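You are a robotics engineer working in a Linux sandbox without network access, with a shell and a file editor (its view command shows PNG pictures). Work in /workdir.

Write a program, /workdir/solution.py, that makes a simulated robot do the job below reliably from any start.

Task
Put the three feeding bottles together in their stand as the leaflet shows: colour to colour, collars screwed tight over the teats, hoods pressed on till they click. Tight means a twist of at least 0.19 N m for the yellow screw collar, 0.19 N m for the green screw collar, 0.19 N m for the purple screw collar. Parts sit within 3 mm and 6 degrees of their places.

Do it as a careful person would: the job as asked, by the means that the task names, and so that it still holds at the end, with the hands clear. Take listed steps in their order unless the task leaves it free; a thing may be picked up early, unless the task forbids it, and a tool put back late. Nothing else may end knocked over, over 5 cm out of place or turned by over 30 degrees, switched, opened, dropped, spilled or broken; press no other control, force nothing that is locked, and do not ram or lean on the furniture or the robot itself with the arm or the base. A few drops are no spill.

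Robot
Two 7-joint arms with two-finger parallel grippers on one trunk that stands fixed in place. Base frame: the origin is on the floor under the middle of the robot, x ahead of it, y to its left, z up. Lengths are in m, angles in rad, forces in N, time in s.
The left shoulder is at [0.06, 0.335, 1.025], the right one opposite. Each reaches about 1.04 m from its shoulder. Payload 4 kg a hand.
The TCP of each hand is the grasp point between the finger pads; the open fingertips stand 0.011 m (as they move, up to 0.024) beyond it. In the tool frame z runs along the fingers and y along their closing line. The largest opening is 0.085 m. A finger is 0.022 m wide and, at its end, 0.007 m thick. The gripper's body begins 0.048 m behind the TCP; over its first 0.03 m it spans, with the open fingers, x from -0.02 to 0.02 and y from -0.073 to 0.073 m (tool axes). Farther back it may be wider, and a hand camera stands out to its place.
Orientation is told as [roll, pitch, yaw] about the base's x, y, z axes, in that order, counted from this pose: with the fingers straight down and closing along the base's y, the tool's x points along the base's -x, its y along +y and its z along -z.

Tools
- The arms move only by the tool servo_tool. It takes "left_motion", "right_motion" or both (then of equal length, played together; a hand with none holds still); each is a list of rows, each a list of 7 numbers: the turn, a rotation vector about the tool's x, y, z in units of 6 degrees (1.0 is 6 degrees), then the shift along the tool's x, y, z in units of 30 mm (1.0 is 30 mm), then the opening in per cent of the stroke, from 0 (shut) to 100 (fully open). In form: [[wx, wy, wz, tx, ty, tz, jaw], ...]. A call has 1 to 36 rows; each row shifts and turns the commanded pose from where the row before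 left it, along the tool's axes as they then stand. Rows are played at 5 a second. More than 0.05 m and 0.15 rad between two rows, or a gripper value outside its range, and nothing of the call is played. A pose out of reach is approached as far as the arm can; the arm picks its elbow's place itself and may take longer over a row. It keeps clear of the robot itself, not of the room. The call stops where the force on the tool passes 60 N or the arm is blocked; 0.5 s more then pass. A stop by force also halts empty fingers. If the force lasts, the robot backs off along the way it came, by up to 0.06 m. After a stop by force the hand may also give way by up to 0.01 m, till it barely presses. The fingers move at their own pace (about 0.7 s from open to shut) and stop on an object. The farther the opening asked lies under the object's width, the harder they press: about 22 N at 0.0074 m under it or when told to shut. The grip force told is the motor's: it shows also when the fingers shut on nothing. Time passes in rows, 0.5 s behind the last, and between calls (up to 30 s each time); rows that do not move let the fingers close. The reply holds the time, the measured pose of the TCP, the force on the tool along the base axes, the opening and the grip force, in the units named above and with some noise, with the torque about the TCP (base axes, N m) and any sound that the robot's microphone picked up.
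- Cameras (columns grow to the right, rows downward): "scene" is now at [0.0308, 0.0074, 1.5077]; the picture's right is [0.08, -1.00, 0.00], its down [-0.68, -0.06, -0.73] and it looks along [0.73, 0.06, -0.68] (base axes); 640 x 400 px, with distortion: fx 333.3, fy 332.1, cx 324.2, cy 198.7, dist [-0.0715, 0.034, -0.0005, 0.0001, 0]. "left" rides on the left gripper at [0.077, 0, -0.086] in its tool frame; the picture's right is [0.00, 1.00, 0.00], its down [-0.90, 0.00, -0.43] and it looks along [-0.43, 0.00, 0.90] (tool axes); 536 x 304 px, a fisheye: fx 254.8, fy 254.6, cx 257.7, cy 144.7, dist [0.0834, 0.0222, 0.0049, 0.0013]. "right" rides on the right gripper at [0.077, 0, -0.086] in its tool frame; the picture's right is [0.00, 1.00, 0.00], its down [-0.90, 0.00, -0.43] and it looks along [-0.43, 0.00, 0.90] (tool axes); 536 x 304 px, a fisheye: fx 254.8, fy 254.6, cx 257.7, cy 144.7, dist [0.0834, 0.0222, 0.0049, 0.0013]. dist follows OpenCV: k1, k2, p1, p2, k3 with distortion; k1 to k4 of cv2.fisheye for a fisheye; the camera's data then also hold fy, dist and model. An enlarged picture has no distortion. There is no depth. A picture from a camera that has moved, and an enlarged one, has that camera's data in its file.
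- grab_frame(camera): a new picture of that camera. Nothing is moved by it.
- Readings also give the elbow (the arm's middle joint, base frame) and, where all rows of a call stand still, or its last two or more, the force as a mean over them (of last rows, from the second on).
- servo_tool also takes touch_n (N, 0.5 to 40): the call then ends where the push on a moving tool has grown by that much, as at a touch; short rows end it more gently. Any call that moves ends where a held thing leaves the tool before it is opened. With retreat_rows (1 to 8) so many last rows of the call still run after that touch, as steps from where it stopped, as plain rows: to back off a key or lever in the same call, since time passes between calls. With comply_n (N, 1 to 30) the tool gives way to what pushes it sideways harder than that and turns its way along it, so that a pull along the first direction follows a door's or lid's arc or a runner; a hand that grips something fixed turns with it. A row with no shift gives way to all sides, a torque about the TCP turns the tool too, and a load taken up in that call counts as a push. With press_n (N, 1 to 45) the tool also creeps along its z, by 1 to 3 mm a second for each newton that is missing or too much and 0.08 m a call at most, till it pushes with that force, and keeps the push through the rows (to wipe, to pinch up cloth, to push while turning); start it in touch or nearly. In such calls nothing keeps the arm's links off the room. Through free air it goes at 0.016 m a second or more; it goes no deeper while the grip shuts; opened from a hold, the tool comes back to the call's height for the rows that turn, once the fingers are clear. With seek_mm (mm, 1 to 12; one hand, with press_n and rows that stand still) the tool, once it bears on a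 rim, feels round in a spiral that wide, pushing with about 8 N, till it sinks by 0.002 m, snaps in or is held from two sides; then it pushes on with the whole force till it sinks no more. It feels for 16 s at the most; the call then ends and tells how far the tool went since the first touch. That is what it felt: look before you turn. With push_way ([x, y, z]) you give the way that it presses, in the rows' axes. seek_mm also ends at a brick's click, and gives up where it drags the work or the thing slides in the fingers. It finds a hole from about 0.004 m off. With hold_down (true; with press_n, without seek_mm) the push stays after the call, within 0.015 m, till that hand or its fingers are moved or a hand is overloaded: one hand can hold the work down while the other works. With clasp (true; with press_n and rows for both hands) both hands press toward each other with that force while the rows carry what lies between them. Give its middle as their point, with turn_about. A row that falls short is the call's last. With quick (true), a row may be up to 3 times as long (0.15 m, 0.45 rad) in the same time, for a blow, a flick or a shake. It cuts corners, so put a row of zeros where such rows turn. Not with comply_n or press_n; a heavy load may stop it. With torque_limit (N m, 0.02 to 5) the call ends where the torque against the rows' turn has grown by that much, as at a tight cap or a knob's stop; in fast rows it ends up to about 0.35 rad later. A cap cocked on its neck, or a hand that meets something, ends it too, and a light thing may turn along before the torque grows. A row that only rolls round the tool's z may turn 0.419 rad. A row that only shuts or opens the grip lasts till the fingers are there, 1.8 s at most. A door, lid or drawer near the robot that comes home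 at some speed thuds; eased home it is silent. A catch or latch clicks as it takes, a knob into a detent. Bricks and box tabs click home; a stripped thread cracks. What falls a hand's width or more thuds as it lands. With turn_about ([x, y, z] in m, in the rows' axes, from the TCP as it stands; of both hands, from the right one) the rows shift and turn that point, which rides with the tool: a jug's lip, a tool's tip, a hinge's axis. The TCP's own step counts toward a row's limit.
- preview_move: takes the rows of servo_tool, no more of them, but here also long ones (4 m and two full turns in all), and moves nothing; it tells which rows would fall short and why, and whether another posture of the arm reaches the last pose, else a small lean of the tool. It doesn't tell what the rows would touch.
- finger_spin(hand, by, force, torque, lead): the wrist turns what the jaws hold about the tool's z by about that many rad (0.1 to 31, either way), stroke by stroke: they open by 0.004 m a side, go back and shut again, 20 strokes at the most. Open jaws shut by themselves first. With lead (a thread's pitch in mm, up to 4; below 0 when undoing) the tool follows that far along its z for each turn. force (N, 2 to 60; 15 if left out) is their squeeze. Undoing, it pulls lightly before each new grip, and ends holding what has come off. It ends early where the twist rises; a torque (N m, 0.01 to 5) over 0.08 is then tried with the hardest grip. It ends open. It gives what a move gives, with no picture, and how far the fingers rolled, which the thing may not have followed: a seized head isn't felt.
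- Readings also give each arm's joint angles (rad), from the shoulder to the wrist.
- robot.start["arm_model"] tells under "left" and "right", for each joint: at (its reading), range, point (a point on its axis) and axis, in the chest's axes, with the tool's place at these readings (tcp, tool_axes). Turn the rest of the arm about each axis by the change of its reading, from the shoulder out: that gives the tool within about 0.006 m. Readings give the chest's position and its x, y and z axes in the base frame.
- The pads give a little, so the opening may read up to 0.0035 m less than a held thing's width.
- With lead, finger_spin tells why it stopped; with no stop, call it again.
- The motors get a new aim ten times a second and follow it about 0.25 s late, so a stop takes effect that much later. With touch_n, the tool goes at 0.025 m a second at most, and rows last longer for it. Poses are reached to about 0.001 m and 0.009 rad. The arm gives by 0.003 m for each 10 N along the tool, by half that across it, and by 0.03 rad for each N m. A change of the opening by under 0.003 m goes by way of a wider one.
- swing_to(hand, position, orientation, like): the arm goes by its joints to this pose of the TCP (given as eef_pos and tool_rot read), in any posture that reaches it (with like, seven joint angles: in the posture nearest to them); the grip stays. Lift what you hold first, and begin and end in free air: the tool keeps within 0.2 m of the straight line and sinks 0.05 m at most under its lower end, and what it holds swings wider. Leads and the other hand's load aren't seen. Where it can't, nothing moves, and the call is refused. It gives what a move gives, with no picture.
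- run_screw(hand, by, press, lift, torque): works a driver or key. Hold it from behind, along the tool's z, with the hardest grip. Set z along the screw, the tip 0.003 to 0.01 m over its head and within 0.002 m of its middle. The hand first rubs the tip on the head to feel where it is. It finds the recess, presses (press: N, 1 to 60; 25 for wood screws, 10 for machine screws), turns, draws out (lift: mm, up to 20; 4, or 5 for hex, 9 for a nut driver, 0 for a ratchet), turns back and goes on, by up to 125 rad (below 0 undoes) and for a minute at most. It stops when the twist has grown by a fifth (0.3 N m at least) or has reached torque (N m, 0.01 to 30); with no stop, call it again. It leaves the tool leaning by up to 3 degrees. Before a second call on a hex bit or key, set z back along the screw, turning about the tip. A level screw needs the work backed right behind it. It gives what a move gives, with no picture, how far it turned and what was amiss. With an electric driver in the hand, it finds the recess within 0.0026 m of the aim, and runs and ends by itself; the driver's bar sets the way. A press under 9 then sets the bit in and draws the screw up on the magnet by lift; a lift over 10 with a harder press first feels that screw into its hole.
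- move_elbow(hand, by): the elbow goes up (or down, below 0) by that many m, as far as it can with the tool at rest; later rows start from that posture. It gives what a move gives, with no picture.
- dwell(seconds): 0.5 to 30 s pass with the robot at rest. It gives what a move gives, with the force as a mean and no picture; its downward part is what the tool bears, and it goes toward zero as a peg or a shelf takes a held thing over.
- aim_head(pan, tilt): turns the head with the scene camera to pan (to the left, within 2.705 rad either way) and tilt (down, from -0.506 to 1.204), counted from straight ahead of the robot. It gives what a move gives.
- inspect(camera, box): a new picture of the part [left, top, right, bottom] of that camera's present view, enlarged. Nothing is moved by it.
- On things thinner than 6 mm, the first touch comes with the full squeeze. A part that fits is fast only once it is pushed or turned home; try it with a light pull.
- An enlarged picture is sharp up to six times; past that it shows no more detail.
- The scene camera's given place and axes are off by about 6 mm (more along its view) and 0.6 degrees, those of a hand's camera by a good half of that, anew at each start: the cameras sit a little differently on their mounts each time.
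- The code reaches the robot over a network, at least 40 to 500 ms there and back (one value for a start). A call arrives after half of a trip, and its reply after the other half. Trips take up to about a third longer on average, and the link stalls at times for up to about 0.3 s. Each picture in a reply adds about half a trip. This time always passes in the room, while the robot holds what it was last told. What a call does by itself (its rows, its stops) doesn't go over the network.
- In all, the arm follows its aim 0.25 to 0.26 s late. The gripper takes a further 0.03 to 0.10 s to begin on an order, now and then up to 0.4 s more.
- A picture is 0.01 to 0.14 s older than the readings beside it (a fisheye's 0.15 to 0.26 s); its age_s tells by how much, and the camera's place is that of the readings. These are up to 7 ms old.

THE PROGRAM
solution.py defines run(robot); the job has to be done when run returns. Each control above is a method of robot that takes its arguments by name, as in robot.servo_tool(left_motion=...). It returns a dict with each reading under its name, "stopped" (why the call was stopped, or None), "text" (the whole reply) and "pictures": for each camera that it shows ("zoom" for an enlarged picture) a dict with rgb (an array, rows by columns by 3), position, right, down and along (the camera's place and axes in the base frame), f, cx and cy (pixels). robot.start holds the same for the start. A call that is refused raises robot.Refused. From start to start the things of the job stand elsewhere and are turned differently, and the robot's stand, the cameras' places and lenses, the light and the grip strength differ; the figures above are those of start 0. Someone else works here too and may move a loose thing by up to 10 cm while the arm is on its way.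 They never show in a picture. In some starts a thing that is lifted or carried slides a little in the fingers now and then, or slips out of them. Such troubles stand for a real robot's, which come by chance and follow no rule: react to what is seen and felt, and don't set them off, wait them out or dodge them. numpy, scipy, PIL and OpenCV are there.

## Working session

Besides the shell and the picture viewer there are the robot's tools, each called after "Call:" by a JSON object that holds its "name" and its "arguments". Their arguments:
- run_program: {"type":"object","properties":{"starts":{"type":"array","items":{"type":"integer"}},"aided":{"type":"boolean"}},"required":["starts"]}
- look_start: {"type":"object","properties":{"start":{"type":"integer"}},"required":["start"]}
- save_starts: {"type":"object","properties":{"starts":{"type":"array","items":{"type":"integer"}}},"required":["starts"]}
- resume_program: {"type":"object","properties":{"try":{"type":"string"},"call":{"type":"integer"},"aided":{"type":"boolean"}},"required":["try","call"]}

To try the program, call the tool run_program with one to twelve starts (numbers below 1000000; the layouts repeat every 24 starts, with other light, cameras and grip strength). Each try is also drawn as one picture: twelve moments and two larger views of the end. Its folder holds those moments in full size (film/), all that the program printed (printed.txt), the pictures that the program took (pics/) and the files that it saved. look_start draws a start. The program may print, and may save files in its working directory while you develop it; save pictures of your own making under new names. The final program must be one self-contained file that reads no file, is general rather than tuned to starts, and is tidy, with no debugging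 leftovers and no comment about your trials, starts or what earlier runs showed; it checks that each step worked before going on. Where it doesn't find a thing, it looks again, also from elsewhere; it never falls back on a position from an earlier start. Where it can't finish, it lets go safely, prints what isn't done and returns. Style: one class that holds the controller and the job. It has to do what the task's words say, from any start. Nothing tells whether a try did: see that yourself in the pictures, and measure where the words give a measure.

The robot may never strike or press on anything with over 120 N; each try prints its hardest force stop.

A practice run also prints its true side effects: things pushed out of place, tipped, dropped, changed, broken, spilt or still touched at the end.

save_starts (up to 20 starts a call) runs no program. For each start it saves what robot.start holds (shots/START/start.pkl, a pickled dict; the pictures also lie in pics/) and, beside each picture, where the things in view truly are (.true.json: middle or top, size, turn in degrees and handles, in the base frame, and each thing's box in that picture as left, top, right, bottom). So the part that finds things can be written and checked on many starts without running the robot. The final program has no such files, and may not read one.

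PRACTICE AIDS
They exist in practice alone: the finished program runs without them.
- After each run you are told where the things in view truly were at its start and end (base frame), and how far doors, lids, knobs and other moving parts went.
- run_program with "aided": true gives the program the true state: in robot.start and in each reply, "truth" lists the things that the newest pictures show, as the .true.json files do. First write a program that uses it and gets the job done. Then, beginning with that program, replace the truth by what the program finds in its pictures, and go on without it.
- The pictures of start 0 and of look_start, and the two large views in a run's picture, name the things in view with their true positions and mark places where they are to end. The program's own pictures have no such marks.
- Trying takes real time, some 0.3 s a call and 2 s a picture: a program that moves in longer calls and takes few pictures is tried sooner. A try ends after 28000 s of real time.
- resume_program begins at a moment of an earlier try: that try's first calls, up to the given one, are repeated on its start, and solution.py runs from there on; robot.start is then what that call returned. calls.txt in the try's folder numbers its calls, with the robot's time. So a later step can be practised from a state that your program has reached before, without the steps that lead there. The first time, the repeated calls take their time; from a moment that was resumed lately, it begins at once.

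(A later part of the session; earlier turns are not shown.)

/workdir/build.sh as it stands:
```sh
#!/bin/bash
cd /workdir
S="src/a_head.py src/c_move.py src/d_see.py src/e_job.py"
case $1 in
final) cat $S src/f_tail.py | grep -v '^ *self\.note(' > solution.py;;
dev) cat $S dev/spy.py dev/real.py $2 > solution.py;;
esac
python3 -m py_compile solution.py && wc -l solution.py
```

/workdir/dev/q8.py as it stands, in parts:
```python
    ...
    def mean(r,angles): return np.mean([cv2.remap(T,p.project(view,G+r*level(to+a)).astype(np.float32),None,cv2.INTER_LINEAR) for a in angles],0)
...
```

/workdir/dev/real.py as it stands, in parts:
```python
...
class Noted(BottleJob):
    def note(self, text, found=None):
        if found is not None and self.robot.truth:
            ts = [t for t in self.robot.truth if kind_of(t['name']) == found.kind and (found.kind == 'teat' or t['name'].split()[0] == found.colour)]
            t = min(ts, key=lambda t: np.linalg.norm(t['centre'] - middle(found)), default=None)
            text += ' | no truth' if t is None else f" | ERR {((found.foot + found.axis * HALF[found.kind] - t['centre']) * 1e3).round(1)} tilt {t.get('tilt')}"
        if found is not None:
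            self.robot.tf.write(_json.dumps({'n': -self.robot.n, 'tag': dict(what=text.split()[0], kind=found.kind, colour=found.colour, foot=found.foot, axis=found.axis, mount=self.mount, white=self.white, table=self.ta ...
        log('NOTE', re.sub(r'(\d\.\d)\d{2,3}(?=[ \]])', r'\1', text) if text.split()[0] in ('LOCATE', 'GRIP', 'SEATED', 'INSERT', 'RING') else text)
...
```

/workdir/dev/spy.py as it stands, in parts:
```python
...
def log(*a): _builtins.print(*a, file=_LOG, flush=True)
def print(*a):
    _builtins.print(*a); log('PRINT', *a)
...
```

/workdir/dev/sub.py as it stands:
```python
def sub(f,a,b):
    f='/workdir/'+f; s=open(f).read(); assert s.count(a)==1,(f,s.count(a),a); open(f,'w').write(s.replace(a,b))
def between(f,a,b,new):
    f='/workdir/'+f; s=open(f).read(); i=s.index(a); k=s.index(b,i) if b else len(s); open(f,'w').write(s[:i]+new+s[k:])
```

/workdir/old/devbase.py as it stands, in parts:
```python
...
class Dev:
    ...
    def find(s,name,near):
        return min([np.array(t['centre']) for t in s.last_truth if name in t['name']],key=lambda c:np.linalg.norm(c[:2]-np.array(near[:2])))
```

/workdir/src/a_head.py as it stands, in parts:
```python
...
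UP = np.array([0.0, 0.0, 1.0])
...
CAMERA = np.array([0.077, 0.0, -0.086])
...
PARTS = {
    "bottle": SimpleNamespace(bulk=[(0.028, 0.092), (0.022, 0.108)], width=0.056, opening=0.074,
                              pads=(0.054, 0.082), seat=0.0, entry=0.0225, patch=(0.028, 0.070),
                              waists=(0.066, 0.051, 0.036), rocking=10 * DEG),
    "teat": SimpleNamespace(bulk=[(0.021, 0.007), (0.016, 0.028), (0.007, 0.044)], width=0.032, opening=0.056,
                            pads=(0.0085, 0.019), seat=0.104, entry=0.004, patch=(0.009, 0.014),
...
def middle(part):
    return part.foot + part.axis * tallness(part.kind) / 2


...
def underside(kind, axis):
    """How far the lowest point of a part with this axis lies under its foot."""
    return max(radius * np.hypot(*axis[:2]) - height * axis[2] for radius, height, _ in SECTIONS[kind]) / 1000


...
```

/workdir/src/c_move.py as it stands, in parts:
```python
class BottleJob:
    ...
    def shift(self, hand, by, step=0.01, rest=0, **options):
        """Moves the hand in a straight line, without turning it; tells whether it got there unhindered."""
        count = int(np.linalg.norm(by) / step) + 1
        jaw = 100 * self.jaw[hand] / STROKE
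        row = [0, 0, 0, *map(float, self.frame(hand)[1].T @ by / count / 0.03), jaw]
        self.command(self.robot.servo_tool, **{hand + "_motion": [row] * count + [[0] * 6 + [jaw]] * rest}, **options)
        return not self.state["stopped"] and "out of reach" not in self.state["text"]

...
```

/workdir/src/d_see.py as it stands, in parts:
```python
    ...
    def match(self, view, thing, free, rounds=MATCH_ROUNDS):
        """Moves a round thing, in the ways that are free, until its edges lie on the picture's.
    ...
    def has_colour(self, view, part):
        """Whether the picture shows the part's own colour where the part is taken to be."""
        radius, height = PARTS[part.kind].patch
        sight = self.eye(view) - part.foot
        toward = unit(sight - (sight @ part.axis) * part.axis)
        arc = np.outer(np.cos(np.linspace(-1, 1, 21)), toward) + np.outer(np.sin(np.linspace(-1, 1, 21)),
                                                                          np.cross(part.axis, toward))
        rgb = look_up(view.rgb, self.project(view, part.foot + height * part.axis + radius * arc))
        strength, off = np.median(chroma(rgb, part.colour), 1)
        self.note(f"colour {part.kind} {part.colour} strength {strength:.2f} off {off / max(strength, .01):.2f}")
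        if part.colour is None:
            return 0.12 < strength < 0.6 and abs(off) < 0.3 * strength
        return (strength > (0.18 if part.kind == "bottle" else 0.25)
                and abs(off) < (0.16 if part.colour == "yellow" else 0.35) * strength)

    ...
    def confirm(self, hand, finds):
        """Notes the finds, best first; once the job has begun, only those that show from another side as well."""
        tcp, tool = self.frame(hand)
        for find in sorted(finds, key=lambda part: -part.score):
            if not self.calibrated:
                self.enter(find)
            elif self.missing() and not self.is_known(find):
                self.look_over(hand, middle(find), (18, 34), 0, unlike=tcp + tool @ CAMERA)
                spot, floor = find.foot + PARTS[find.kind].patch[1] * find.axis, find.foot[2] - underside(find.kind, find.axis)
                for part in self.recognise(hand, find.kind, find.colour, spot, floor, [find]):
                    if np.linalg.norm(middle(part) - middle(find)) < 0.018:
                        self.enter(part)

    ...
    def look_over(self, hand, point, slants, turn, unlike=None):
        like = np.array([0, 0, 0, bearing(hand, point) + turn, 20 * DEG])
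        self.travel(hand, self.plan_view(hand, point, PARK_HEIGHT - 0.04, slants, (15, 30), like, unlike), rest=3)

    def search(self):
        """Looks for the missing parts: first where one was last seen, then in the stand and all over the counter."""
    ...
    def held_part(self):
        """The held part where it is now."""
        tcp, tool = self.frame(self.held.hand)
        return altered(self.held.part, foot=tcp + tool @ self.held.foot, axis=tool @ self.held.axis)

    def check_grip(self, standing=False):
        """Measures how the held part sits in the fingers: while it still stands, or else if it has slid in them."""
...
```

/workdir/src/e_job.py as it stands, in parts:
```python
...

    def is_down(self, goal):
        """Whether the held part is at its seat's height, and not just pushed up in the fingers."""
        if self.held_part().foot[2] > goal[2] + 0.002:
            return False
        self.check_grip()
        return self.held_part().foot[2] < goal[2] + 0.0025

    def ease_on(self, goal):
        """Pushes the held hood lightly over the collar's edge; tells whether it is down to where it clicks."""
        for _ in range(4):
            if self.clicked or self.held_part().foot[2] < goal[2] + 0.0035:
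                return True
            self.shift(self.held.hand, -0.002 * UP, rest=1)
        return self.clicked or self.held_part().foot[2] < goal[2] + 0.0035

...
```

```bash
cd /workdir; sed -n 250,480p src/e_job.py; cat src/f_tail.py
```

```text
        try:
            self.go(holder, self.hub(holder), raised(holder, press, self.table + TRAVEL_HEIGHT))
            self.require(self.lower(holder, lifted(press, 0.012)), "something is in the holding hand's way")
            self.shift(holder, -0.02 * UP, step=0.002, touch_n=3)
            self.play(holder, [], rest=10, press_n=40, hold_down=True, push_way=(-UP @ axes(*press[3:])).tolist())
            for _ in range(60):
                if self.pose(hand)[2] < start + 0.04:
                    pull = -self.state[hand + "_contact_force"][2]
                    self.shift(hand, np.clip(22 - pull, -8, 8) / 2000 * UP, step=0.001, rest=10)
                    self.check_grip()
        finally:
            self.withdraw(holder)
            self.park(holder)
        self.leave_if_caught(self.pose(hand)[2] - start)
        self.withdraw(hand)
        self.put_down()

    def make_room(self, part):
        """Stands a part in a free place; where no hand can get at it, does so with a neighbour that is in the way."""
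        self.troubles += 1
        for each in sorted(self.loose(), key=lambda other: apart(middle(other), middle(part))):
            if apart(middle(each), middle(part)) < 0.12 and (self.stand_up if has_fallen(each) else self.set_aside)(each):
                return
        self.forget(part)
        raise RuntimeError(f"no hand can get at the {named(part)}")

    # -------------------------------------------------------------- tightening

    def take_hold(self, hand, hold, bottle):
        """Comes down beside the bottle and grips it from the side, so that it cannot turn in the stand."""
        planned = bottle.foot.copy()
        self.require(self.move(hand, hold.back, step=0.02, rest=3, touch_n=4), "something is in the holding hand's way")
        self.locate(hand, bottle)
        self.require(apart(bottle.foot, planned) < 0.008, f"the {named(bottle)} has moved")
        pose = self.centred(hand, hold.pose + np.r_[bottle.foot - planned, 0, 0])
        self.require(self.move(hand, pose, step=0.02, touch_n=3) and self.home_in(hand, pose, np.zeros(3), (0,))
                     and abs(self.set_jaw(hand, 0) - PARTS["bottle"].width) < 0.005,
                     f"the fingers missed the {named(bottle)}")

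    def give_up_hold(self, hand, hold):
        self.set_jaw(hand, PARTS["bottle"].opening)
        back = at_height(hold.back, max(hold.back[2], self.pose(hand)[2]))
        self.go(hand, back, at_height(back, self.table + PARK_HEIGHT - 0.04), step=0.03)
        self.go(hand, self.level_hub(hand))
        self.swing(hand, self.hub(hand))
        self.park(hand)

    def twist(self, hand, centre):
        """The torque about the upright through the centre with which the hand was last resisted."""
        lever = self.frame(hand)[0] - centre
        return self.state[hand + "_torque"][2] + np.cross(lever, self.state[hand + "_contact_force"])[2]

    def screw(self, hand, plan, collar):
        """Turns the collar in strokes, and in small steps once it resists, until it is tight."""
        shape, (first, last) = PARTS["collar"], plan.headings
        foot = np.array([*collar.foot[:2], self.table + HOLE_FLOOR + COLLAR_HOME])

        def gripping(heading):
            sunk = THREAD_PITCH * (first - heading) / (2 * np.pi)
            poses = grasp_poses(foot - np.multiply.outer(sunk, UP), (0.0, 0.013), shape.width, heading, plan.lean)
            return self.centred(hand, poses)

        def back_to(end):
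            self.set_jaw(hand, shape.opening)
            start = self.pose(hand)[3]
            self.play(hand, gripping(np.linspace(start, end, int(abs(end - start) / 0.13) + 2)[1:]))

        self.require(self.lower(hand, lifted(gripping(plan.entry), 0.008)), "something is in the turning hand's way")
        down, twists = (-UP @ axes(first, plan.lean)).tolist(), []
        for count in range(int(3 * 2 * np.pi / (first - last))):
            back_to(first)
            self.home_in(hand, gripping(first), np.zeros(3), (0,))
            self.require(abs(self.set_jaw(hand, 0) - shape.width) < 0.005, f"the fingers missed the {named(collar)}")
            press = dict(press_n=5, push_way=down) if count * (first - last) < 1.5 * np.pi else {}
            self.play(hand, gripping(np.linspace(first, last, int((first - last) / 0.13) + 2)[1:]), torque_limit=0.15, **press)
            resisted = self.state["stopped"] or self.twist(hand, foot) > 0.12
            while resisted and self.pose(hand)[3] > last - 5 * DEG:
                self.play(hand, [gripping(self.pose(hand)[3] - 3 * DEG)], rest=2)
                twists.append(self.twist(hand, foot))
                self.note(f"stroke {count} twist {twists[-1]:.2f}")
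                if any(len(twists) >= steps and np.median(twists[-steps:]) > least for steps, least in TIGHT_TWISTS):
                    collar.foot[2] = foot[2]
                    return back_to(plan.entry)
        raise RuntimeError(f"the {named(collar)} does not get tight")

    def tighten(self, colour):
        """Screws a collar tight with one hand while the other holds its bottle."""
        collar, plan = self.fitted["collar", colour], self.plan_twist(colour)
        self.require(np.isfinite(plan.cost), f"the hands cannot both get at the {colour} bottle")
        hand, holder = plan.hand, OTHER[plan.hand]
        self.note(f"TIGHTEN {colour} {hand} cost {plan.cost:.1f} headings {np.degrees(plan.headings)} entry {plan.entry / DEG:.0f} lean {plan.lean / DEG:.0f}")
        for each in HANDS:
            self.park(each)
        self.jaw[hand], self.jaw[holder] = PARTS["collar"].opening, PARTS["bottle"].opening
        self.go(holder, self.hub(holder))
        self.swing(holder, self.level_hub(holder), flipped=True)
        try:
            self.go(holder, at_height(plan.hold.back, self.table + PARK_HEIGHT - 0.04), lifted(plan.hold.back, 0.09))
            self.take_hold(holder, plan.hold, self.fitted["bottle", colour])
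            over = grasp_poses(collar.foot, (0.0, 0.013), PARTS["collar"].width, plan.entry, plan.lean)
            self.go(hand, self.hub(hand), raised(hand, over, self.table + TRAVEL_HEIGHT), rest=3)
            self.require(self.locate(hand, collar), f"the {named(collar)} is not to be seen on its bottle")
            self.screw(hand, plan, collar)
            self.tight.add(colour)
        finally:
            self.clear(hand)
            self.park(hand)
            self.give_up_hold(holder, plan.hold)

    # --------------------------------------------------------------------- job

    def loose(self, kinds=KINDS):
        return [part for part in self.parts
                if part.kind in kinds and not any(part is other for other in self.fitted.values())]

    def choose(self, kind):
        """The next part of this kind, its colour and its plan: the farthest one that is easy, else the easiest."""
        options = []
        for part in sorted(self.loose([kind]), key=lambda part: (has_fallen(part), -part.foot[0])):
            for colour in COLOURS:
                if (kind, colour) in self.ready() and part.colour in (colour, None):
                    plan = self.plan_carry(part, self.seat(kind, colour), self.stack(colour))
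                    plan.cost = np.inf if has_fallen(part) else plan.cost
                    options.append((part, colour, plan))
            if any(plan.cost < 8 for _, _, plan in options):
                break
        return min(options[::-1], key=lambda option: option[2].cost)

    def walled_in(self, part):
        """Whether the part will be hard to take once the parts before it stand in the stand."""
        if has_fallen(part) or min(apart(part.foot, ring) for ring in self.rings.values()) > 0.16:
            return False
        earlier = KINDS[:KINDS.index(part.kind)]
        present = self.parts
        self.parts = self.loose(KINDS[KINDS.index(part.kind):]) + [
            SimpleNamespace(kind=kind, foot=self.seat(kind, colour), axis=UP) for kind in earlier for colour in COLOURS]
        cost = min(self.grasps(hand, part.kind, part.foot, 0.02, [part])[1].min() for hand in HANDS)
        self.parts = present
        return cost > 10

    def assemble(self, kind):
        """Fits one part of this kind, or clears the way for that."""
        for part in filter(self.on_stand, self.loose()):
            return self.make_room(part)
        for part in self.loose():
            if part.caught:
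                return self.work_loose(part)
        if kind == "bottle" and self.fitted:
            for part in filter(self.walled_in, self.loose(KINDS[1:])):
                self.set_aside(part)
        part, colour, plan = self.choose(kind)
        self.note(f"FIT {colour} {kind} {plan.hand} cost {plan.cost:.1f} pick {plan.pick} put {plan.put}")
        if np.isfinite(plan.cost):
            self.fit(part, colour, plan)
        else:
            self.make_room(part)

    def to_do(self):
        """The steps that are left, in their order, each with its colour."""
        done = {*self.fitted, *(("tightening", colour) for colour in self.tight)}
        return [step for step in product((*KINDS[:3], "tightening", KINDS[3]), COLOURS) if step not in done]

    def ready(self):
        """The steps that are next for their bottle and have their part at hand."""
        at_hand = {(part.kind, colour) for part in self.loose() for colour in COLOURS if part.colour in (colour, None)}
        first = {colour: step for step, colour in self.to_do()[::-1]}
        return [(step, colour) for step, colour in self.to_do()
                if first[colour] == step and (step == "tightening" or (step, colour) in at_hand)]

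    def get_ready(self):
        """Lifts both hands and turns their cameras to the front."""
        for hand in HANDS:
            start, hub = self.pose(hand), self.hub(hand)
            up = at_height(start, max(start[2], self.table + PARK_HEIGHT))
            self.go(hand, up, np.r_[hub[:2], up[2:]], at_height(hub, up[2]))

    def clear(self, hand):
        """Leaves the hand empty, open and above the things."""
        holding = self.held and self.held.hand == hand
        if self.jaw[hand] == 0 and not holding:
            self.set_jaw(hand, min(self.state[hand + "_opening"] + 0.012, STROKE))
        if hand in self.stuck:
            self.straighten(hand)
        self.withdraw(hand)
        if holding:
            self.put_down()

    def advance(self):
        """Does the next step, after putting right what a failed one has left behind."""
        for hand in HANDS:
            self.clear(hand)
        if not self.calibrated:
            self.get_ready()
            self.survey()
        if self.missing() and not (self.searches and self.ready()):
            self.search()
        elif self.ready()[0][0] == "tightening":
            self.tighten(self.ready()[0][1])
        else:
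            self.assemble(self.ready()[0][0])

    def attempt(self, action):
        """Tells whether the action went through without trouble."""
        try:
            action()
        except (RuntimeError, self.robot.Refused) as trouble:
            self.troubles += 1
            print(f"Trouble: {trouble}.")
            return False
        return True

    def retire(self):
        for hand in HANDS:
            self.clear(hand)
        for hand in HANDS:
            self.park(hand)

    def run(self):
        while self.to_do() and (self.ready() or self.searches < 3) and self.troubles < MOST_TROUBLES:
            self.attempt(self.advance)
        any(self.attempt(self.retire) for _ in range(3))
        left = ", ".join(f"{colour} {step}" for step, colour in self.to_do())
        print(f"Not done: {left}." if left else "All three bottles are together: collars tight, hoods clicked on.")


def run(robot):
    BottleJob(robot).run()
```

```bash
cd /workdir; ls runs | tail -15; grep -n "INSERT bottle\|Trouble\|RING green\|GRIP bottle" runs/037_start64/printed.txt | cut -c1-230 | head -70
```

```text
036_start46
036_start6
036_start9
037_start50
037_start51
037_start52
037_start53
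037_start55
037_start56
037_start58
037_start59
037_start60
037_start64
037_start65
037_start70
1:Trouble: the green bottle does not go onto its place.
```

```bash
cd /workdir; cat dev/sub.py; cat dev/real.py; cat dev/spy.py; grep -h "INSERT bottle" runs/03[5-7]*/printed.txt | sed 's/.*gap//' | awk '{print}' | cut -c1-80 | head -5
```

```text
def sub(f,a,b):
    f='/workdir/'+f; s=open(f).read(); assert s.count(a)==1,(f,s.count(a),a); open(f,'w').write(s.replace(a,b))
def between(f,a,b,new):
    f='/workdir/'+f; s=open(f).read(); i=s.index(a); k=s.index(b,i) if b else len(s); open(f,'w').write(s[:i]+new+s[k:])

HALF = {'bottle': .054, 'teat': .0221, 'collar': .0105, 'hood': .023}
def kind_of(n): return 'teat' if 'wide teat' in n else 'collar' if 'screw collar' in n else 'hood' if 'bottle hood' in n else 'bottle' if 'feeding bottle' in n and n.split()[0] in COLOURS else None
class Noted(BottleJob):
    def note(self, text, found=None):
        if found is not None and self.robot.truth:
            ts = [t for t in self.robot.truth if kind_of(t['name']) == found.kind and (found.kind == 'teat' or t['name'].split()[0] == found.colour)]
            t = min(ts, key=lambda t: np.linalg.norm(t['centre'] - middle(found)), default=None)
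            text += ' | no truth' if t is None else f" | ERR {((found.foot + found.axis * HALF[found.kind] - t['centre']) * 1e3).round(1)} tilt {t.get('tilt')}"
        if found is not None:
            self.robot.tf.write(_json.dumps({'n': -self.robot.n, 'tag': dict(what=text.split()[0], kind=found.kind, colour=found.colour, foot=found.foot, axis=found.axis, mount=self.mount, white=self.white, table=self.table, rings=self.rings)}, default=lambda o: np.asarray(o).tolist()) + '\n'); self.robot.tf.flush()
        log('NOTE', re.sub(r'(\d\.\d)\d{2,3}(?=[ \]])', r'\1', text) if text.split()[0] in ('LOCATE', 'GRIP', 'SEATED', 'INSERT', 'RING') else text)
import re
def run(robot):
    job = Noted(Spy(robot))
    try: MAIN(job)
    except Exception: print(_tb.format_exc()[-900:])
    print('clock', job.state['clock'], 'troubles', job.troubles)
def MAIN(job): job.run()
import pickle as _pickle
def _attempt(self, action, _old=BottleJob.attempt):
    ok = _old(self, action)
    if not ok: _pickle.dump({k: v for k, v in vars(self).items() if k not in ('robot', 'state')} | {'read': {k: v for k, v in self.state.items() if k != 'pictures'}}, open(f'state{self.robot.n}.pkl', 'wb'))
    return ok
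Noted.attempt = _attempt

# ---------------------------------------------------------------- development only
import json as _json, time as _time, builtins as _builtins, traceback as _tb
np.set_printoptions(precision=4, suppress=True, linewidth=220)
_LOG = open('log.txt', 'w')
def log(*a): _builtins.print(*a, file=_LOG, flush=True)
def print(*a):
    _builtins.print(*a); log('PRINT', *a)
class Spy:
    """Logs every call; keeps the truth of each picture."""
    def __init__(s, robot):
        s.robot = robot; s.start = robot.start; s.Refused = robot.Refused; s.n = 0; s.truth = []; s.all = {}
        s.t0 = _time.time(); s.tf = open('truth.jsonl', 'w'); s.last = robot.start; s.keep(robot.start)
    def keep(s, r):
        tr = r.get('truth')
        if tr:
            if isinstance(tr, dict): tr = tr.get('things', tr)
            s.truth = tr
        if r.get('pictures'):
            s.tf.write(_json.dumps({'n': s.n, 'truth': tr or [], 'read': {k: v for k, v in s.last.items() if k.startswith(('left_', 'right_', 'clock'))}}, default=lambda o: np.asarray(o).tolist()) + '\n'); s.tf.flush()
    def __getattr__(s, name):
        f = getattr(s.robot, name)
        def call(**k):
            s.n += 1
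            try: r = f(**k)
            except s.robot.Refused as e:
                log(f'#{s.n} {name} REFUSED {e}'); s.n -= 1; raise
            if 'left_eef_pos' in r: s.last = r
            s.keep(r)
            hands = [h for h in ('left', 'right') if h + '_motion' in k or k.get('hand') == h]
            opt = {a: (np.round(b, 3).tolist() if not isinstance(b, (str, bool)) else b) for a, b in k.items() if 'motion' not in a and a != 'hand'}
            std = ('clock', 'left_', 'right_', 'chest', 'head')
            extra = [l[:150] for l in r['text'].split('\n') if not l.startswith(std) and 'joints allow' not in l and l != r.get('stopped') and l.strip()]
            if name in ('grab_frame', 'inspect'): log(f'#{s.n} {name} {opt}'); return r
            if name == 'preview_move': log(f'#{s.n} preview {hands} {extra}'); return r
            for h in hands or ['left', 'right']:
                R = Rotation.from_euler('xyz', r[h + '_tool_rot']).as_matrix() @ np.diag([-1., 1, -1])
                hd = np.degrees(np.arctan2(R[0, 1], -R[1, 1])); ln = np.degrees(np.arctan2(R[2, 0], -R[2, 2]))
                log(f"#{s.n} [{r['clock']:.1f}|{_time.time()-s.t0:.0f}] {name[:5]} {h[0]} n={len(k.get(h+'_motion', []))}", r[h + '_eef_pos'], f"h{hd:.1f} l{ln:.1f} r{np.degrees(R[2,1]):.1f}", 'F', r[h + '_contact_force'], 'T', r[h + '_torque'], 'o', r[h + '_opening'], 'g', r[h + '_gripper_force'], 'q', np.round(r[h + '_joint angles'], 2).tolist(), opt or '', (r['stopped'] or '')[:90], extra or '')
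            return r
        return call
```

```bash
cd /workdir; ls runs/037_start64 | head; grep -n "INSERT bottle\|Trouble\|RING green\|GRIP bottle\|FIT green bottle" runs/037_start64/log.txt | cut -c1-250 | head -70
```

```text
calls.txt
film
film.png
log.txt
pics
printed.txt
solution.py
state142.pkl
truth.jsonl
127:NOTE FIT green bottle left cost 0.1 pick [0.6462 0.3571 0.9786 0.0376 0.1047] put [ 0.6098  0.1404  0.9831 -0.3402  0.1047]
131:NOTE RING green [0.6 0.14   0.9] moved [ 0.0 -0.1  0.2] score 0.82
145:NOTE GRIP bottle FIRST still [-0.3 -0.8 -0.0] 0.54 slid [-0.3 -0.6 -0.5] turned [-0.0 -0.1 -0.0] 0.55 | ERR [-0.3 -0.   0.1] tilt 0
168:NOTE GRIP bottle still [0.2 0.4 0.2] 0.55 slid [0.1 0.5 0.0] turned [-0.1 -0.1 -0.0 ] 0.56 | ERR [-0.6  0.3  0.2] tilt 0
171:NOTE GRIP bottle still [0.0 0.5 0.4] 0.55 slid [0.0 0.6 0.0] turned [-0.0  -0.1 -0.0] 0.55 | ERR [-0.   1.4 -0.1] tilt 0
175:NOTE INSERT bottle gap [ 0.6  0.8 19.8] force [-0.3, 0.0, -0.9]
178:NOTE GRIP bottle still [0.0 0.5 0.3] 0.53 slid [-0.0  0.6 -0.0] turned [-0.0 -0.2 -0.0] 0.54 | ERR [0.4 0.7 0.3] tilt 0
182:NOTE INSERT bottle gap [ 0.4 -0.3 19.7] force [0.3, 0.7, -0.5]
185:NOTE GRIP bottle still [0.0  0.4 0.3] 0.53 slid [ 0.0  0.5 -0.1] turned [-0.0 -0.1 -0.0] 0.54 | ERR [-0.4  1.2 -0.2] tilt 0
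189:NOTE INSERT bottle gap [-0.0 -0.1 19.1] force [-0.5, 0.5, -0.4]
192:NOTE GRIP bottle still [0.0 0.1 0.4] 0.53 slid [-0.0  0.4 -0.1] turned [-0.1 -0.2 -0.0] 0.54 | ERR [-0.3  0.2 -0.2] tilt 0
196:NOTE INSERT bottle gap [ 1.4 -0.5 20.9] force [-0.7, 0.3, -0.4]
199:NOTE GRIP bottle still [0.1 0.1 0.2] 0.53 slid [-0.0  0.3 -0.0] turned [-0.1 -0.2 -0.0 ] 0.54 | ERR [-0.2  1.  -0.3] tilt 0
203:NOTE INSERT bottle gap [-1.1 -0.7 20.0] force [-0.5, 0.1, -0.4]
206:NOTE GRIP bottle still [-0.1  0.5  0.1] 0.55 slid [-0.24    0.7 -0.2] turned [-0.0 -0.2 -0.0 ] 0.55 | ERR [-0.2  0.5  0.5] tilt 0
210:NOTE INSERT bottle gap [ 1.1  1.7 20.4] force [-1.1, 0.2, -0.2]
213:NOTE GRIP bottle still [0.1 0.3 0.2] 0.55 slid [ 0.0  0.4  -0.0] turned [-0.0 -0.1 -0.0] 0.55 | ERR [-0.3  0.9 -0. ] tilt 0
217:NOTE INSERT bottle gap [-1.3 -1.8 21.1] force [0.1, 0.6, 0.7]
220:NOTE GRIP bottle still [-0.0  0.4  0.3] 0.54 slid [-0.0  0.5  -0.1] turned [-0.0  -0.1 -0.0] 0.55 | ERR [-0.2  1.  -0. ] tilt 0
224:NOTE INSERT bottle gap [0.0 1.5  2.4] force [-0.4, -0.7, -0.2]
227:NOTE GRIP bottle SLID still [0.1 0.6 0.1 ] 0.54 slid [ 0.0  0.7  -0.3] turned [-0.0 -0.2 -0.0] 0.55 | ERR [-0.3 -0.2  0.2] tilt 0
231:NOTE INSERT bottle gap [ 0.6  0.2 19.7] force [0.2, 0.8, 0.7]
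233:PRINT Trouble: the green bottle does not go onto its place.
237:NOTE GRIP bottle still [-0.0 -0.1  0.6] 0.52 slid [-0.1  0.0  0.1] turned [-0.1 -0.2 -0.0 ] 0.55 | ERR [-0.2 -0.1 -0.1] tilt 0
244:NOTE FIT green bottle left cost 0.1 pick [0.647  0.3563 0.979  0.0362 0.1047] put [ 0.6098  0.1402  0.9831 -0.3404  0.1047]
247:NOTE RING green [0.6 0.1 0.9] moved [-0.1  0.0  0.2] score 0.82
261:NOTE GRIP bottle FIRST still [-0.5  0.1 -0.0] 0.54 slid [-0.5  0.0 -0.4] turned [ 0.0  -0.1  0.0] 0.55 | ERR [-0.6 -0.1  0.1] tilt 0
298:NOTE GRIP bottle still [ 0.3 -0.3  0.3] 0.54 slid [ 0.1 -0.5  0.0] turned [ 0.1 -0.2   0.0] 0.56 | ERR [0.  0.2 0.8] tilt 0
301:NOTE GRIP bottle still [-0.1  0.0  0.2] 0.53 slid [-0.3 -0.0 -0.2] turned [ 0.0 -0.2  0.0 ] 0.54 | ERR [0.6 0.9 0.2] tilt 0
305:NOTE INSERT bottle gap [-0.1 -0.2  0.1] force [-0.5, 0.3, 0.8]
307:NOTE GRIP bottle still [0.3 0.0 0.1 ] 0.54 slid [ 0.1 -0.1 -0.0 ] turned [ 0.1 -0.1  0.0] 0.56 | ERR [-0.6  0.8  0.3] tilt 0
331:NOTE GRIP bottle FIRST still [-0.5 -0.2 -0.1] 0.52 slid [-0.3 -0.2  -0.5] turned [ 0.0 -0.0  0.0] 0.53 | ERR [0.2 0.4 0.1] tilt 0
349:NOTE GRIP bottle still [ 0.0 -0.2 -0.5] 0.52 slid [ 0.0 -0.2 -0.5] turned [ 0.0 -0.0  0.0] 0.52 | ERR [-0.3  0.2 -0.5] tilt 1
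352:NOTE GRIP bottle still [-0.0 -0.4 -0.8] 0.55 slid [-0.0 -0.4  -0.8 ] turned [ 0.0 -0.0  0.0 ] 0.56 | ERR [-0.5  0.3 -0.4] tilt 0
356:NOTE INSERT bottle gap [-0.5 -0.2 -0.1   ] force [0.2, -0.2, 0.4]
358:NOTE GRIP bottle still [-0.0 -0.1 -0.5] 0.56 slid [-0.1 -0.2 -0.6] turned [ 0.0 -0.0  0.0] 0.56 | ERR [-0.4 -0.  -0. ] tilt 0
382:NOTE GRIP bottle FIRST still [-0.3 -0.0   0.0] 0.56 slid [-0.3  -0.0 -0.4] turned [-0.0 -0.1 -0.0] 0.57 | ERR [-0.2  0.3  0.1] tilt 0
397:NOTE GRIP bottle still [-0.2 -0.2 -0.04  ] 0.54 slid [-0.5 -0.2 -0.5 ] turned [ 0.0 -0.3 -0.0] 0.56 | ERR [ 0.   0.3 -0.3] tilt 0
400:NOTE GRIP bottle still [-0.1 -0.1 -0.1] 0.53 slid [-0.4 -0.2 -0.6] turned [ 0.0 -0.3  -0.0] 0.54 | ERR [0.1 0.4 0.2] tilt 0
404:NOTE INSERT bottle gap [ 0.4  0.6 19.5] force [-0.8, -0.1, -0.8]
407:NOTE GRIP bottle still [-0.0  -0.3  0.1] 0.53 slid [-0.1 -0.4 -0.1] turned [ 0.0 -0.1 -0.0] 0.54 | ERR [-0.6 -0.2 -0. ] tilt 0
411:NOTE INSERT bottle gap [ 0.6 -0.5 20.0] force [-0.5, 0.5, 0.5]
414:NOTE GRIP bottle still [-0.3 -0.0  0.0] 0.53 slid [-0.4 -0.0 -0.3] turned [ 0.0 -0.2 -0.0] 0.54 | ERR [0.4 0.2 0.2] tilt 0
418:NOTE INSERT bottle gap [ 0.1 -0.1  0.3] force [-0.1, -1.0, 0.5]
420:NOTE GRIP bottle still [-0.0 -0.1  0.0] 0.51 slid [-0.5 -0.31   -0.0] turned [ 0.1 -0.3 -0.0] 0.52 | ERR [-0.3  0.1  0.4] tilt 0
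```

```bash
cd /workdir; cat > dev/ins.py <<'E'
import re,glob,sys,collections,numpy as np
pat=sys.argv[1]
seqs=collections.defaultdict(list)
gaps=collections.defaultdict(list)
for f in sorted(glob.glob(f'runs/{pat}/log.txt')):
    cur=None
    for l in open(f):
        if l.startswith('NOTE FIT'):
            cur=[l.split()[3],[] ,f]; seqs[cur[0]].append(cur)
        m=re.match(r'NOTE INSERT (\w+) gap \[([^\]]*)\]',l)
        if m and cur:
            g=[float(x) for x in m.group(2).split()]
            cur[1].append(g)
for k,v in seqs.items():
    c=collections.Counter(len(s[1]) for s in v)
    print(k,sorted(c.items()))
    z=np.array([g[2] for s in v for g in s[1]])
    print('  hist',[(int(a),int(b)) for a,b in zip(*np.unique(np.round(z),return_counts=True))])
    for s in v:
        if len(s[1])>=3: print('   ',s[2],[tuple(round(x,1) for x in g) for g in s[1]])
E
python3 dev/ins.py '03[4-7]*'
```

```text
bottle [(0, 13), (1, 43), (2, 15), (3, 9), (5, 3), (6, 1), (9, 1)]
  hist [(0, 61), (1, 9), (2, 2), (3, 2), (5, 3), (6, 3), (8, 2), (12, 1), (17, 2), (18, 1), (19, 7), (20, 32), (21, 5)]
    runs/035_start23/log.txt [(0.2, 0.5, 19.8), (0.0, -0.2, 4.9), (-0.2, -1.0, -0.0)]
    runs/035_start31/log.txt [(0.4, 0.3, 19.1), (-0.2, -0.2, 19.5), (0.1, -0.0, 0.3)]
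    runs/036_start14/log.txt [(-1.9, 0.8, 5.8), (-0.2, 0.6, 20.2), (0.0, -0.7, 20.6), (0.6, 0.5, 21.2), (-1.9, 0.7, 0.6)]
    runs/036_start15/log.txt [(0.6, -0.2, 19.9), (0.4, 0.4, 19.7), (1.4, -0.9, 18.6), (2.2, -1.3, 17.0), (-0.8, 0.4, 20.6), (0.4, 0.6, 0.7)]
    runs/036_start2/log.txt [(1.0, 0.1, 20.4), (-0.0, -1.5, 19.8), (0.6, -0.8, 7.6), (0.9, -0.3, 20.2), (-0.7, -0.7, 0.0)]
    runs/036_start20/log.txt [(0.5, 0.0, 18.7), (0.0, 0.3, 18.9), (-0.0, 0.5, -0.0)]
    runs/036_start46/log.txt [(-0.6, -0.3, 8.3), (0.5, -0.1, 19.9), (0.7, -0.1, 19.8), (0.6, 0.0, 19.9), (-1.5, 0.1, 0.1)]
    runs/037_start50/log.txt [(0.3, -0.7, 20.1), (0.5, -0.3, 19.7), (0.2, 0.4, -0.0)]
    runs/037_start51/log.txt [(1.3, 0.0, 20.2), (-1.3, 0.7, 5.7), (-1.4, 0.9, 0.0)]
    runs/037_start56/log.txt [(0.7, -0.4, 19.7), (0.5, -0.3, 19.7), (-0.1, -0.6, 0.2)]
    runs/037_start60/log.txt [(0.5, -0.6, 19.7), (0.7, -1.2, 19.8), (1.6, 0.6, 0.2)]
    runs/037_start60/log.txt [(-0.2, -0.4, 18.5), (0.5, -0.4, 19.7), (-0.4, 0.1, 0.1)]
    runs/037_start64/log.txt [(0.6, 0.8, 19.8), (0.4, -0.3, 19.7), (-0.0, -0.1, 19.1), (1.4, -0.5, 20.9), (-1.1, -0.7, 20.0), (1.1, 1.7, 20.4), (-1.3, -1.8, 21.1), (0.0, 1.5, 2.4), (0.6, 0.2, 19.7)]
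    runs/037_start64/log.txt [(0.4, 0.6, 19.5), (0.6, -0.5, 20.0), (0.1, -0.1, 0.3)]
teat [(0, 2), (1, 63), (2, 4)]
  hist [(-1, 2), (0, 60), (1, 3), (2, 4), (3, 1), (4, 1)]
collar [(0, 9), (1, 65), (2, 2)]
  hist [(0, 42), (1, 24), (2, 1), (7, 1), (12, 1)]
hood [(0, 10), (1, 65)]
  hist [(0, 4), (1, 38), (2, 20), (6, 2), (7, 1)]
```

```bash
cd /workdir; cat > dev/ins2.py <<'E'
import re,glob,sys,collections,numpy as np
rows=[]
for f in sorted(glob.glob('runs/0[23][0-9]*/log.txt')):
    if int(f[5:8])<28: continue
    last=None;err=None;prev=None;n=0
    for l in open(f):
        if l.startswith('NOTE FIT'): n=0
        m=re.match(r'#\d+ \S+ servo (\w) n=\d+ \[([^\]]*)\] h(\S+) l(\S+)',l)
        if m: prev=last; last=(m.group(1),np.array(m.group(2).split(),float),float(m.group(3)),float(m.group(4)))
        m=re.search(r'GRIP bottle.*ERR \[([^\]]*)\]',l)
        if m: err=np.array(m.group(1).split(),float)
        m=re.match(r'NOTE INSERT bottle gap \[([^\]]*)\]',l)
        if m:
            g=np.array(m.group(1).split(),float); h=np.radians(last[2]); R=np.array([[np.cos(h),np.sin(h)],[-np.sin(h),np.cos(h)]])
            drift=(last[1]-prev[1])[:2]*1e3
            rows.append([n,last[0]=='l',last[3],g[2],*R@g[:2],*R@err[:2],*R@drift]); n+=1
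r=np.array(rows,float)
np.set_printoptions(precision=2,suppress=True)
for name,sel in (('in',r[:,3]<12),('rim',r[:,3]>12)):
    for hand in (0,1):
        s=r[sel&(r[:,0]<3)&(r[:,1]==hand)]
        print(name,'LR'[1-hand],len(s),'gap',s[:,4:6].mean(0),s[:,4:6].std(0),'err',s[:,6:8].mean(0),s[:,6:8].std(0),'drift',s[:,8:].mean(0),s[:,8:].std(0))
for lean in np.unique(np.round(r[:,2]/6)*6):
    s=r[(np.round(r[:,2]/6)*6==lean)&(r[:,0]<3)]; print(lean,len(s),(s[:,3]<12).mean().round(2),s[:,4:].mean(0))
E
python3 dev/ins2.py
```

```text
Traceback (most recent call last):
  File "/workdir/dev/ins2.py", line 9, in <module>
    if m: prev=last; last=(m.group(1),np.array(m.group(2).split(),float),float(m.group(3)),float(m.group(4)))
                                      ~~~~~~~~^^^^^^^^^^^^^^^^^^^^^^^^^^
ValueError: could not convert string to float: '0.4806,'
```

```bash
cd /workdir; sed -i "s/np.array(m.group(2).split(),float),float/np.array(m.group(2).replace(',',' ').split(),float),float/" dev/ins2.py; python3 dev/ins2.py; sed -n 168,180p runs/037_start64/log.txt | cut -c1-260
```

```text
in R 0 gap [nan nan] [nan nan] err [nan nan] [nan nan] drift [nan nan] [nan nan]
in L 148 gap [0.07 0.  ] [0.62 0.48] err [-0.1  -0.13] [0.49 0.58] drift [0.07 0.02] [0.82 0.57]
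rim R 0 gap [nan nan] [nan nan] err [nan nan] [nan nan] drift [nan nan] [nan nan]
rim L 54 gap [0.41 0.12] [0.46 0.6 ] err [-0.13 -0.24] [0.57 0.63] drift [0.19 0.1 ] [0.63 0.68]
-0.0 25 0.72 [ 0.17  0.05 -0.5  -0.07  0.4   0.03]
6.0 20 0.65 [-0.11  0.1  -0.16  0.05  0.01 -0.16]
12.0 42 0.79 [ 0.07  0.06 -0.17 -0.32 -0.06  0.09]
18.0 110 0.75 [ 0.22 -0.01 -0.03 -0.15  0.11  0.05]
24.0 5 0.4 [ 0.57  0.45  0.81 -0.19  0.38  0.21]
NOTE GRIP bottle still [0.2 0.4 0.2] 0.55 slid [0.1 0.5 0.0] turned [-0.1 -0.1 -0.0 ] 0.56 | ERR [-0.6  0.3  0.2] tilt 0
#97 [198.3|238] servo l n=12 [0.6106, 0.1378, 1.0271] h-19.7 l5.9 r0.1 F [0.1, 0.3, -0.6] T [0.01, -0.02, 0.02] o 0.0557 g 43.0 q [0.45, 0.61, 0.24, 1.09, -0.15, 1.36, 0.11] {'touch_n': 4}  
#98 inspect {'camera': 'left', 'box': [92, 29, 420, 304]}
NOTE GRIP bottle still [0.0 0.5 0.4] 0.55 slid [0.0 0.6 0.0] turned [-0.0  -0.1 -0.0] 0.55 | ERR [-0.   1.4 -0.1] tilt 0
#99 [201.3|243] servo l n=3 [0.6094, 0.1405, 1.0132] h-19.7 l5.9 r0.1 F [-0.4, -0.5, -0.1] T [0.0, -0.02, 0.02] o 0.0557 g 43.4 q [0.45, 0.61, 0.24, 1.13, -0.15, 1.32, 0.11] {'touch_n': 4}  
#100 [202.5|244] servo l n=2 [0.6089, 0.1397, 1.009] h-19.7 l5.9 r0.1 F [0.0, 0.3, -0.6] T [-0.04, 0.0, -0.01] o 0.0557 g 42.8 q [0.45, 0.61, 0.24, 1.14, -0.15, 1.3, 0.11] {'touch_n': 4}  
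#101 [204.6|246] servo l n=21 [0.6109, 0.1402, 1.0032] h-19.7 l5.9 r0.1 F [-0.3, 0.0, -0.9] T [-0.05, 0.01, -0.01] o 0.0557 g 42.7 q [0.45, 0.61, 0.24, 1.15, -0.15, 1.29, 0.12] {'touch_n': 3} stopped in row 7 (left hand): the force on the tool changed by as mu
NOTE INSERT bottle gap [ 0.6  0.8 19.8] force [-0.3, 0.0, -0.9]
#102 [206.2|247] servo l n=4 [0.611, 0.1401, 1.0225] h-19.7 l5.9 r0.1 F [-0.2, 0.0, -0.4] T [-0.01, -0.01, -0.01] o 0.0557 g 43.3 q [0.45, 0.61, 0.24, 1.1, -0.15, 1.35, 0.11]   
#103 inspect {'camera': 'left', 'box': [92, 29, 420, 304]}
NOTE GRIP bottle still [0.0 0.5 0.3] 0.53 slid [-0.0  0.6 -0.0] turned [-0.0 -0.2 -0.0] 0.54 | ERR [0.4 0.7 0.3] tilt 0
#104 [209.1|257] servo l n=2 [0.6101, 0.1393, 1.0145] h-19.7 l5.9 r0.1 F [0.1, 0.0, 0.1] T [-0.02, 0.02, -0.01] o 0.0557 g 43.3 q [0.45, 0.61, 0.23, 1.13, -0.15, 1.32, 0.11] {'touch_n': 4}  
#105 [210.3|258] servo l n=2 [0.6109, 0.1404, 1.0081] h-19.7 l5.9 r0.1 F [-0.1, 0.3, -1.3] T [0.03, -0.02, 0.01] o 0.0557 g 42.8 q [0.45, 0.61, 0.23, 1.14, -0.15, 1.3, 0.11] {'touch_n': 4}  /workdir/dev/ins2.py:22: RuntimeWarning: Mean of empty slice.
  print(name,'LR'[1-hand],len(s),'gap',s[:,4:6].mean(0),s[:,4:6].std(0),'err',s[:,6:8].mean(0),s[:,6:8].std(0),'drift',s[:,8:].mean(0),s[:,8:].std(0))
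numpy/_core/_methods.py:136: RuntimeWarning: invalid value encountered in divide
  ret = um.true_divide(
numpy/_core/_methods.py:222: RuntimeWarning: Degrees of freedom <= 0 for slice
  ret = _var(a, axis=axis, dtype=dtype, out=out, ddof=ddof,
numpy/_core/_methods.py:180: RuntimeWarning: invalid value encountered in divide
  arrmean = um.true_divide(arrmean, div, out=arrmean,
numpy/_core/_methods.py:211: RuntimeWarning: invalid value encountered in divide
  ret = um.true_divide(
```

```bash
cd /workdir; cat > /tmp/p.py <<'E'
exec(open('/workdir/dev/sub.py').read())
sub('src/d_see.py', '(0.18 if part.kind == "bottle" else 0.25)', '(0.11 if part.kind == "bottle" else 0.25)')
sub('src/d_see.py', '''                self.look_over(hand, middle(find), (18, 34), 0, unlike=tcp + tool @ CAMERA)
                spot, floor = find.foot + PARTS[find.kind].patch[1] * find.axis, find.foot[2] - underside(find.kind, find.axis)
''', '''                self.look_over(hand, middle(find), (18, 34), (0, 1, -1)[self.searches % 3], unlike=tcp + tool @ CAMERA)
                spot = find.foot + PARTS[find.kind].patch[1] * find.axis
                floor = find.foot[2] - underside(find.kind, find.axis)
''')
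between('src/e_job.py', '    def is_down(self, goal):', '    def ease_on(', '''    def is_down(self, goal):
        """Whether the held part is on its seat, and not just pushed up in the fingers; one that rubs is pushed on."""
        gap = self.held_part().foot[2] - goal[2]
        if 0.002 < gap < PARTS[self.held.part.kind].entry / 2:
            self.shift(self.held.hand, -(gap + 0.004) * UP, step=0.0015, touch_n=5)
            self.note(f"AGAIN gap {(self.held_part().foot - goal) * 1e3}")
        if self.held_part().foot[2] > goal[2] + 0.002:
            return False
        self.check_grip()
        return self.held_part().foot[2] < goal[2] + 0.0025

''')
E
python3 /tmp/p.py; ./build.sh final; awk 'length>120{print FILENAME": "FNR": "length": "$0}' src/*.py | grep -v 'self.note('
```

```text
1747 solution.py
src/c_move.py: 242: 122:         cost = self.effort(hand, poses, shape.opening, straight, but) + 0.1 * HEADINGS ** 2 + hindrance(blocked, headings)
src/c_move.py: 359: 126:                 wrists = [pose[..., 1] - WRIST_TO_TCP * axes(pose[..., 3], pose[..., 4])[..., 1, 2] for pose in (pick, above)]
src/c_move.py: 360: 132:                 total = cost + effort[best] + (pick[4] / (6 * DEG)) ** 2 + np.where(gap > 0.006, excess(-gap, -0.02, 0.005), np.inf)
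src/c_move.py: 362: 132:                 plans.append(SimpleNamespace(hand=hand, pick=pick, put=None, press=presses[best[total.argmin()]], cost=total.min()))
src/d_see.py: 133: 125:         rings = np.array([look_up(ring, (cells[:, None] + side * ahead)[..., ::-1]) for ring, side in zip(maps, (-1, 0, 1))])
src/d_see.py: 149: 123:         for bear, tip, back, aside in ((-70, 28, 12, 0.04), (-20, 42, 12, -0.06), (10, 12, 22, 0.06), (70, 28, 12, -0.04)):
src/d_see.py: 169: 126:             sightings += [(view, k, self.project(view, ring.foot)) for k, ring in enumerate(rings) if ring.score > GOOD_MATCH]
src/d_see.py: 226: 122:             spots = peaks(points, near * (around(radius, 1.0) - around(girth + 0.01, 1.0) - around(radius / 2, 2.8)), 0.2)
src/d_see.py: 256: 121:             return SimpleNamespace(kind=kind, colour=colour, foot=foot, axis=axis, level=False, blocked=[], caught=False)
src/d_see.py: 292: 122:             finds += self.recognise(hand, kind, colour, at_height(self.rings[place], floor + PARTS[kind].patch[1]), floor)
src/d_see.py: 310: 123:         return any(other.kind == part.kind and np.linalg.norm(middle(part) - middle(other)) < 0.02 for other in self.parts)
src/d_see.py: 335: 126:                 (0.62, 0.14, -20, 36), (0.40, 0.08, -25, 25), (0.64, 0.30, 0, 40), (0.42, 0.36, 0, 22), (0.55, 0.50, 10, 36))]
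src/d_see.py: 430: 125:             part.foot, part.axis, part.level = found.foot if wrong else at_height(found.foot, seat[2]), found.axis, not wrong
src/d_see.py: 456: 133:         moved = found.score > FAIR_MATCH and (standing or found is slid or np.linalg.norm(aside @ (still.foot - part.foot)) > 0.0007)
src/e_job.py: 275: 122:             if apart(middle(each), middle(part)) < 0.12 and (self.stand_up if has_fallen(each) else self.set_aside)(each):
src/e_job.py: 328: 127:             self.play(hand, gripping(np.linspace(first, last, int((first - last) / 0.13) + 2)[1:]), torque_limit=0.15, **press)
```

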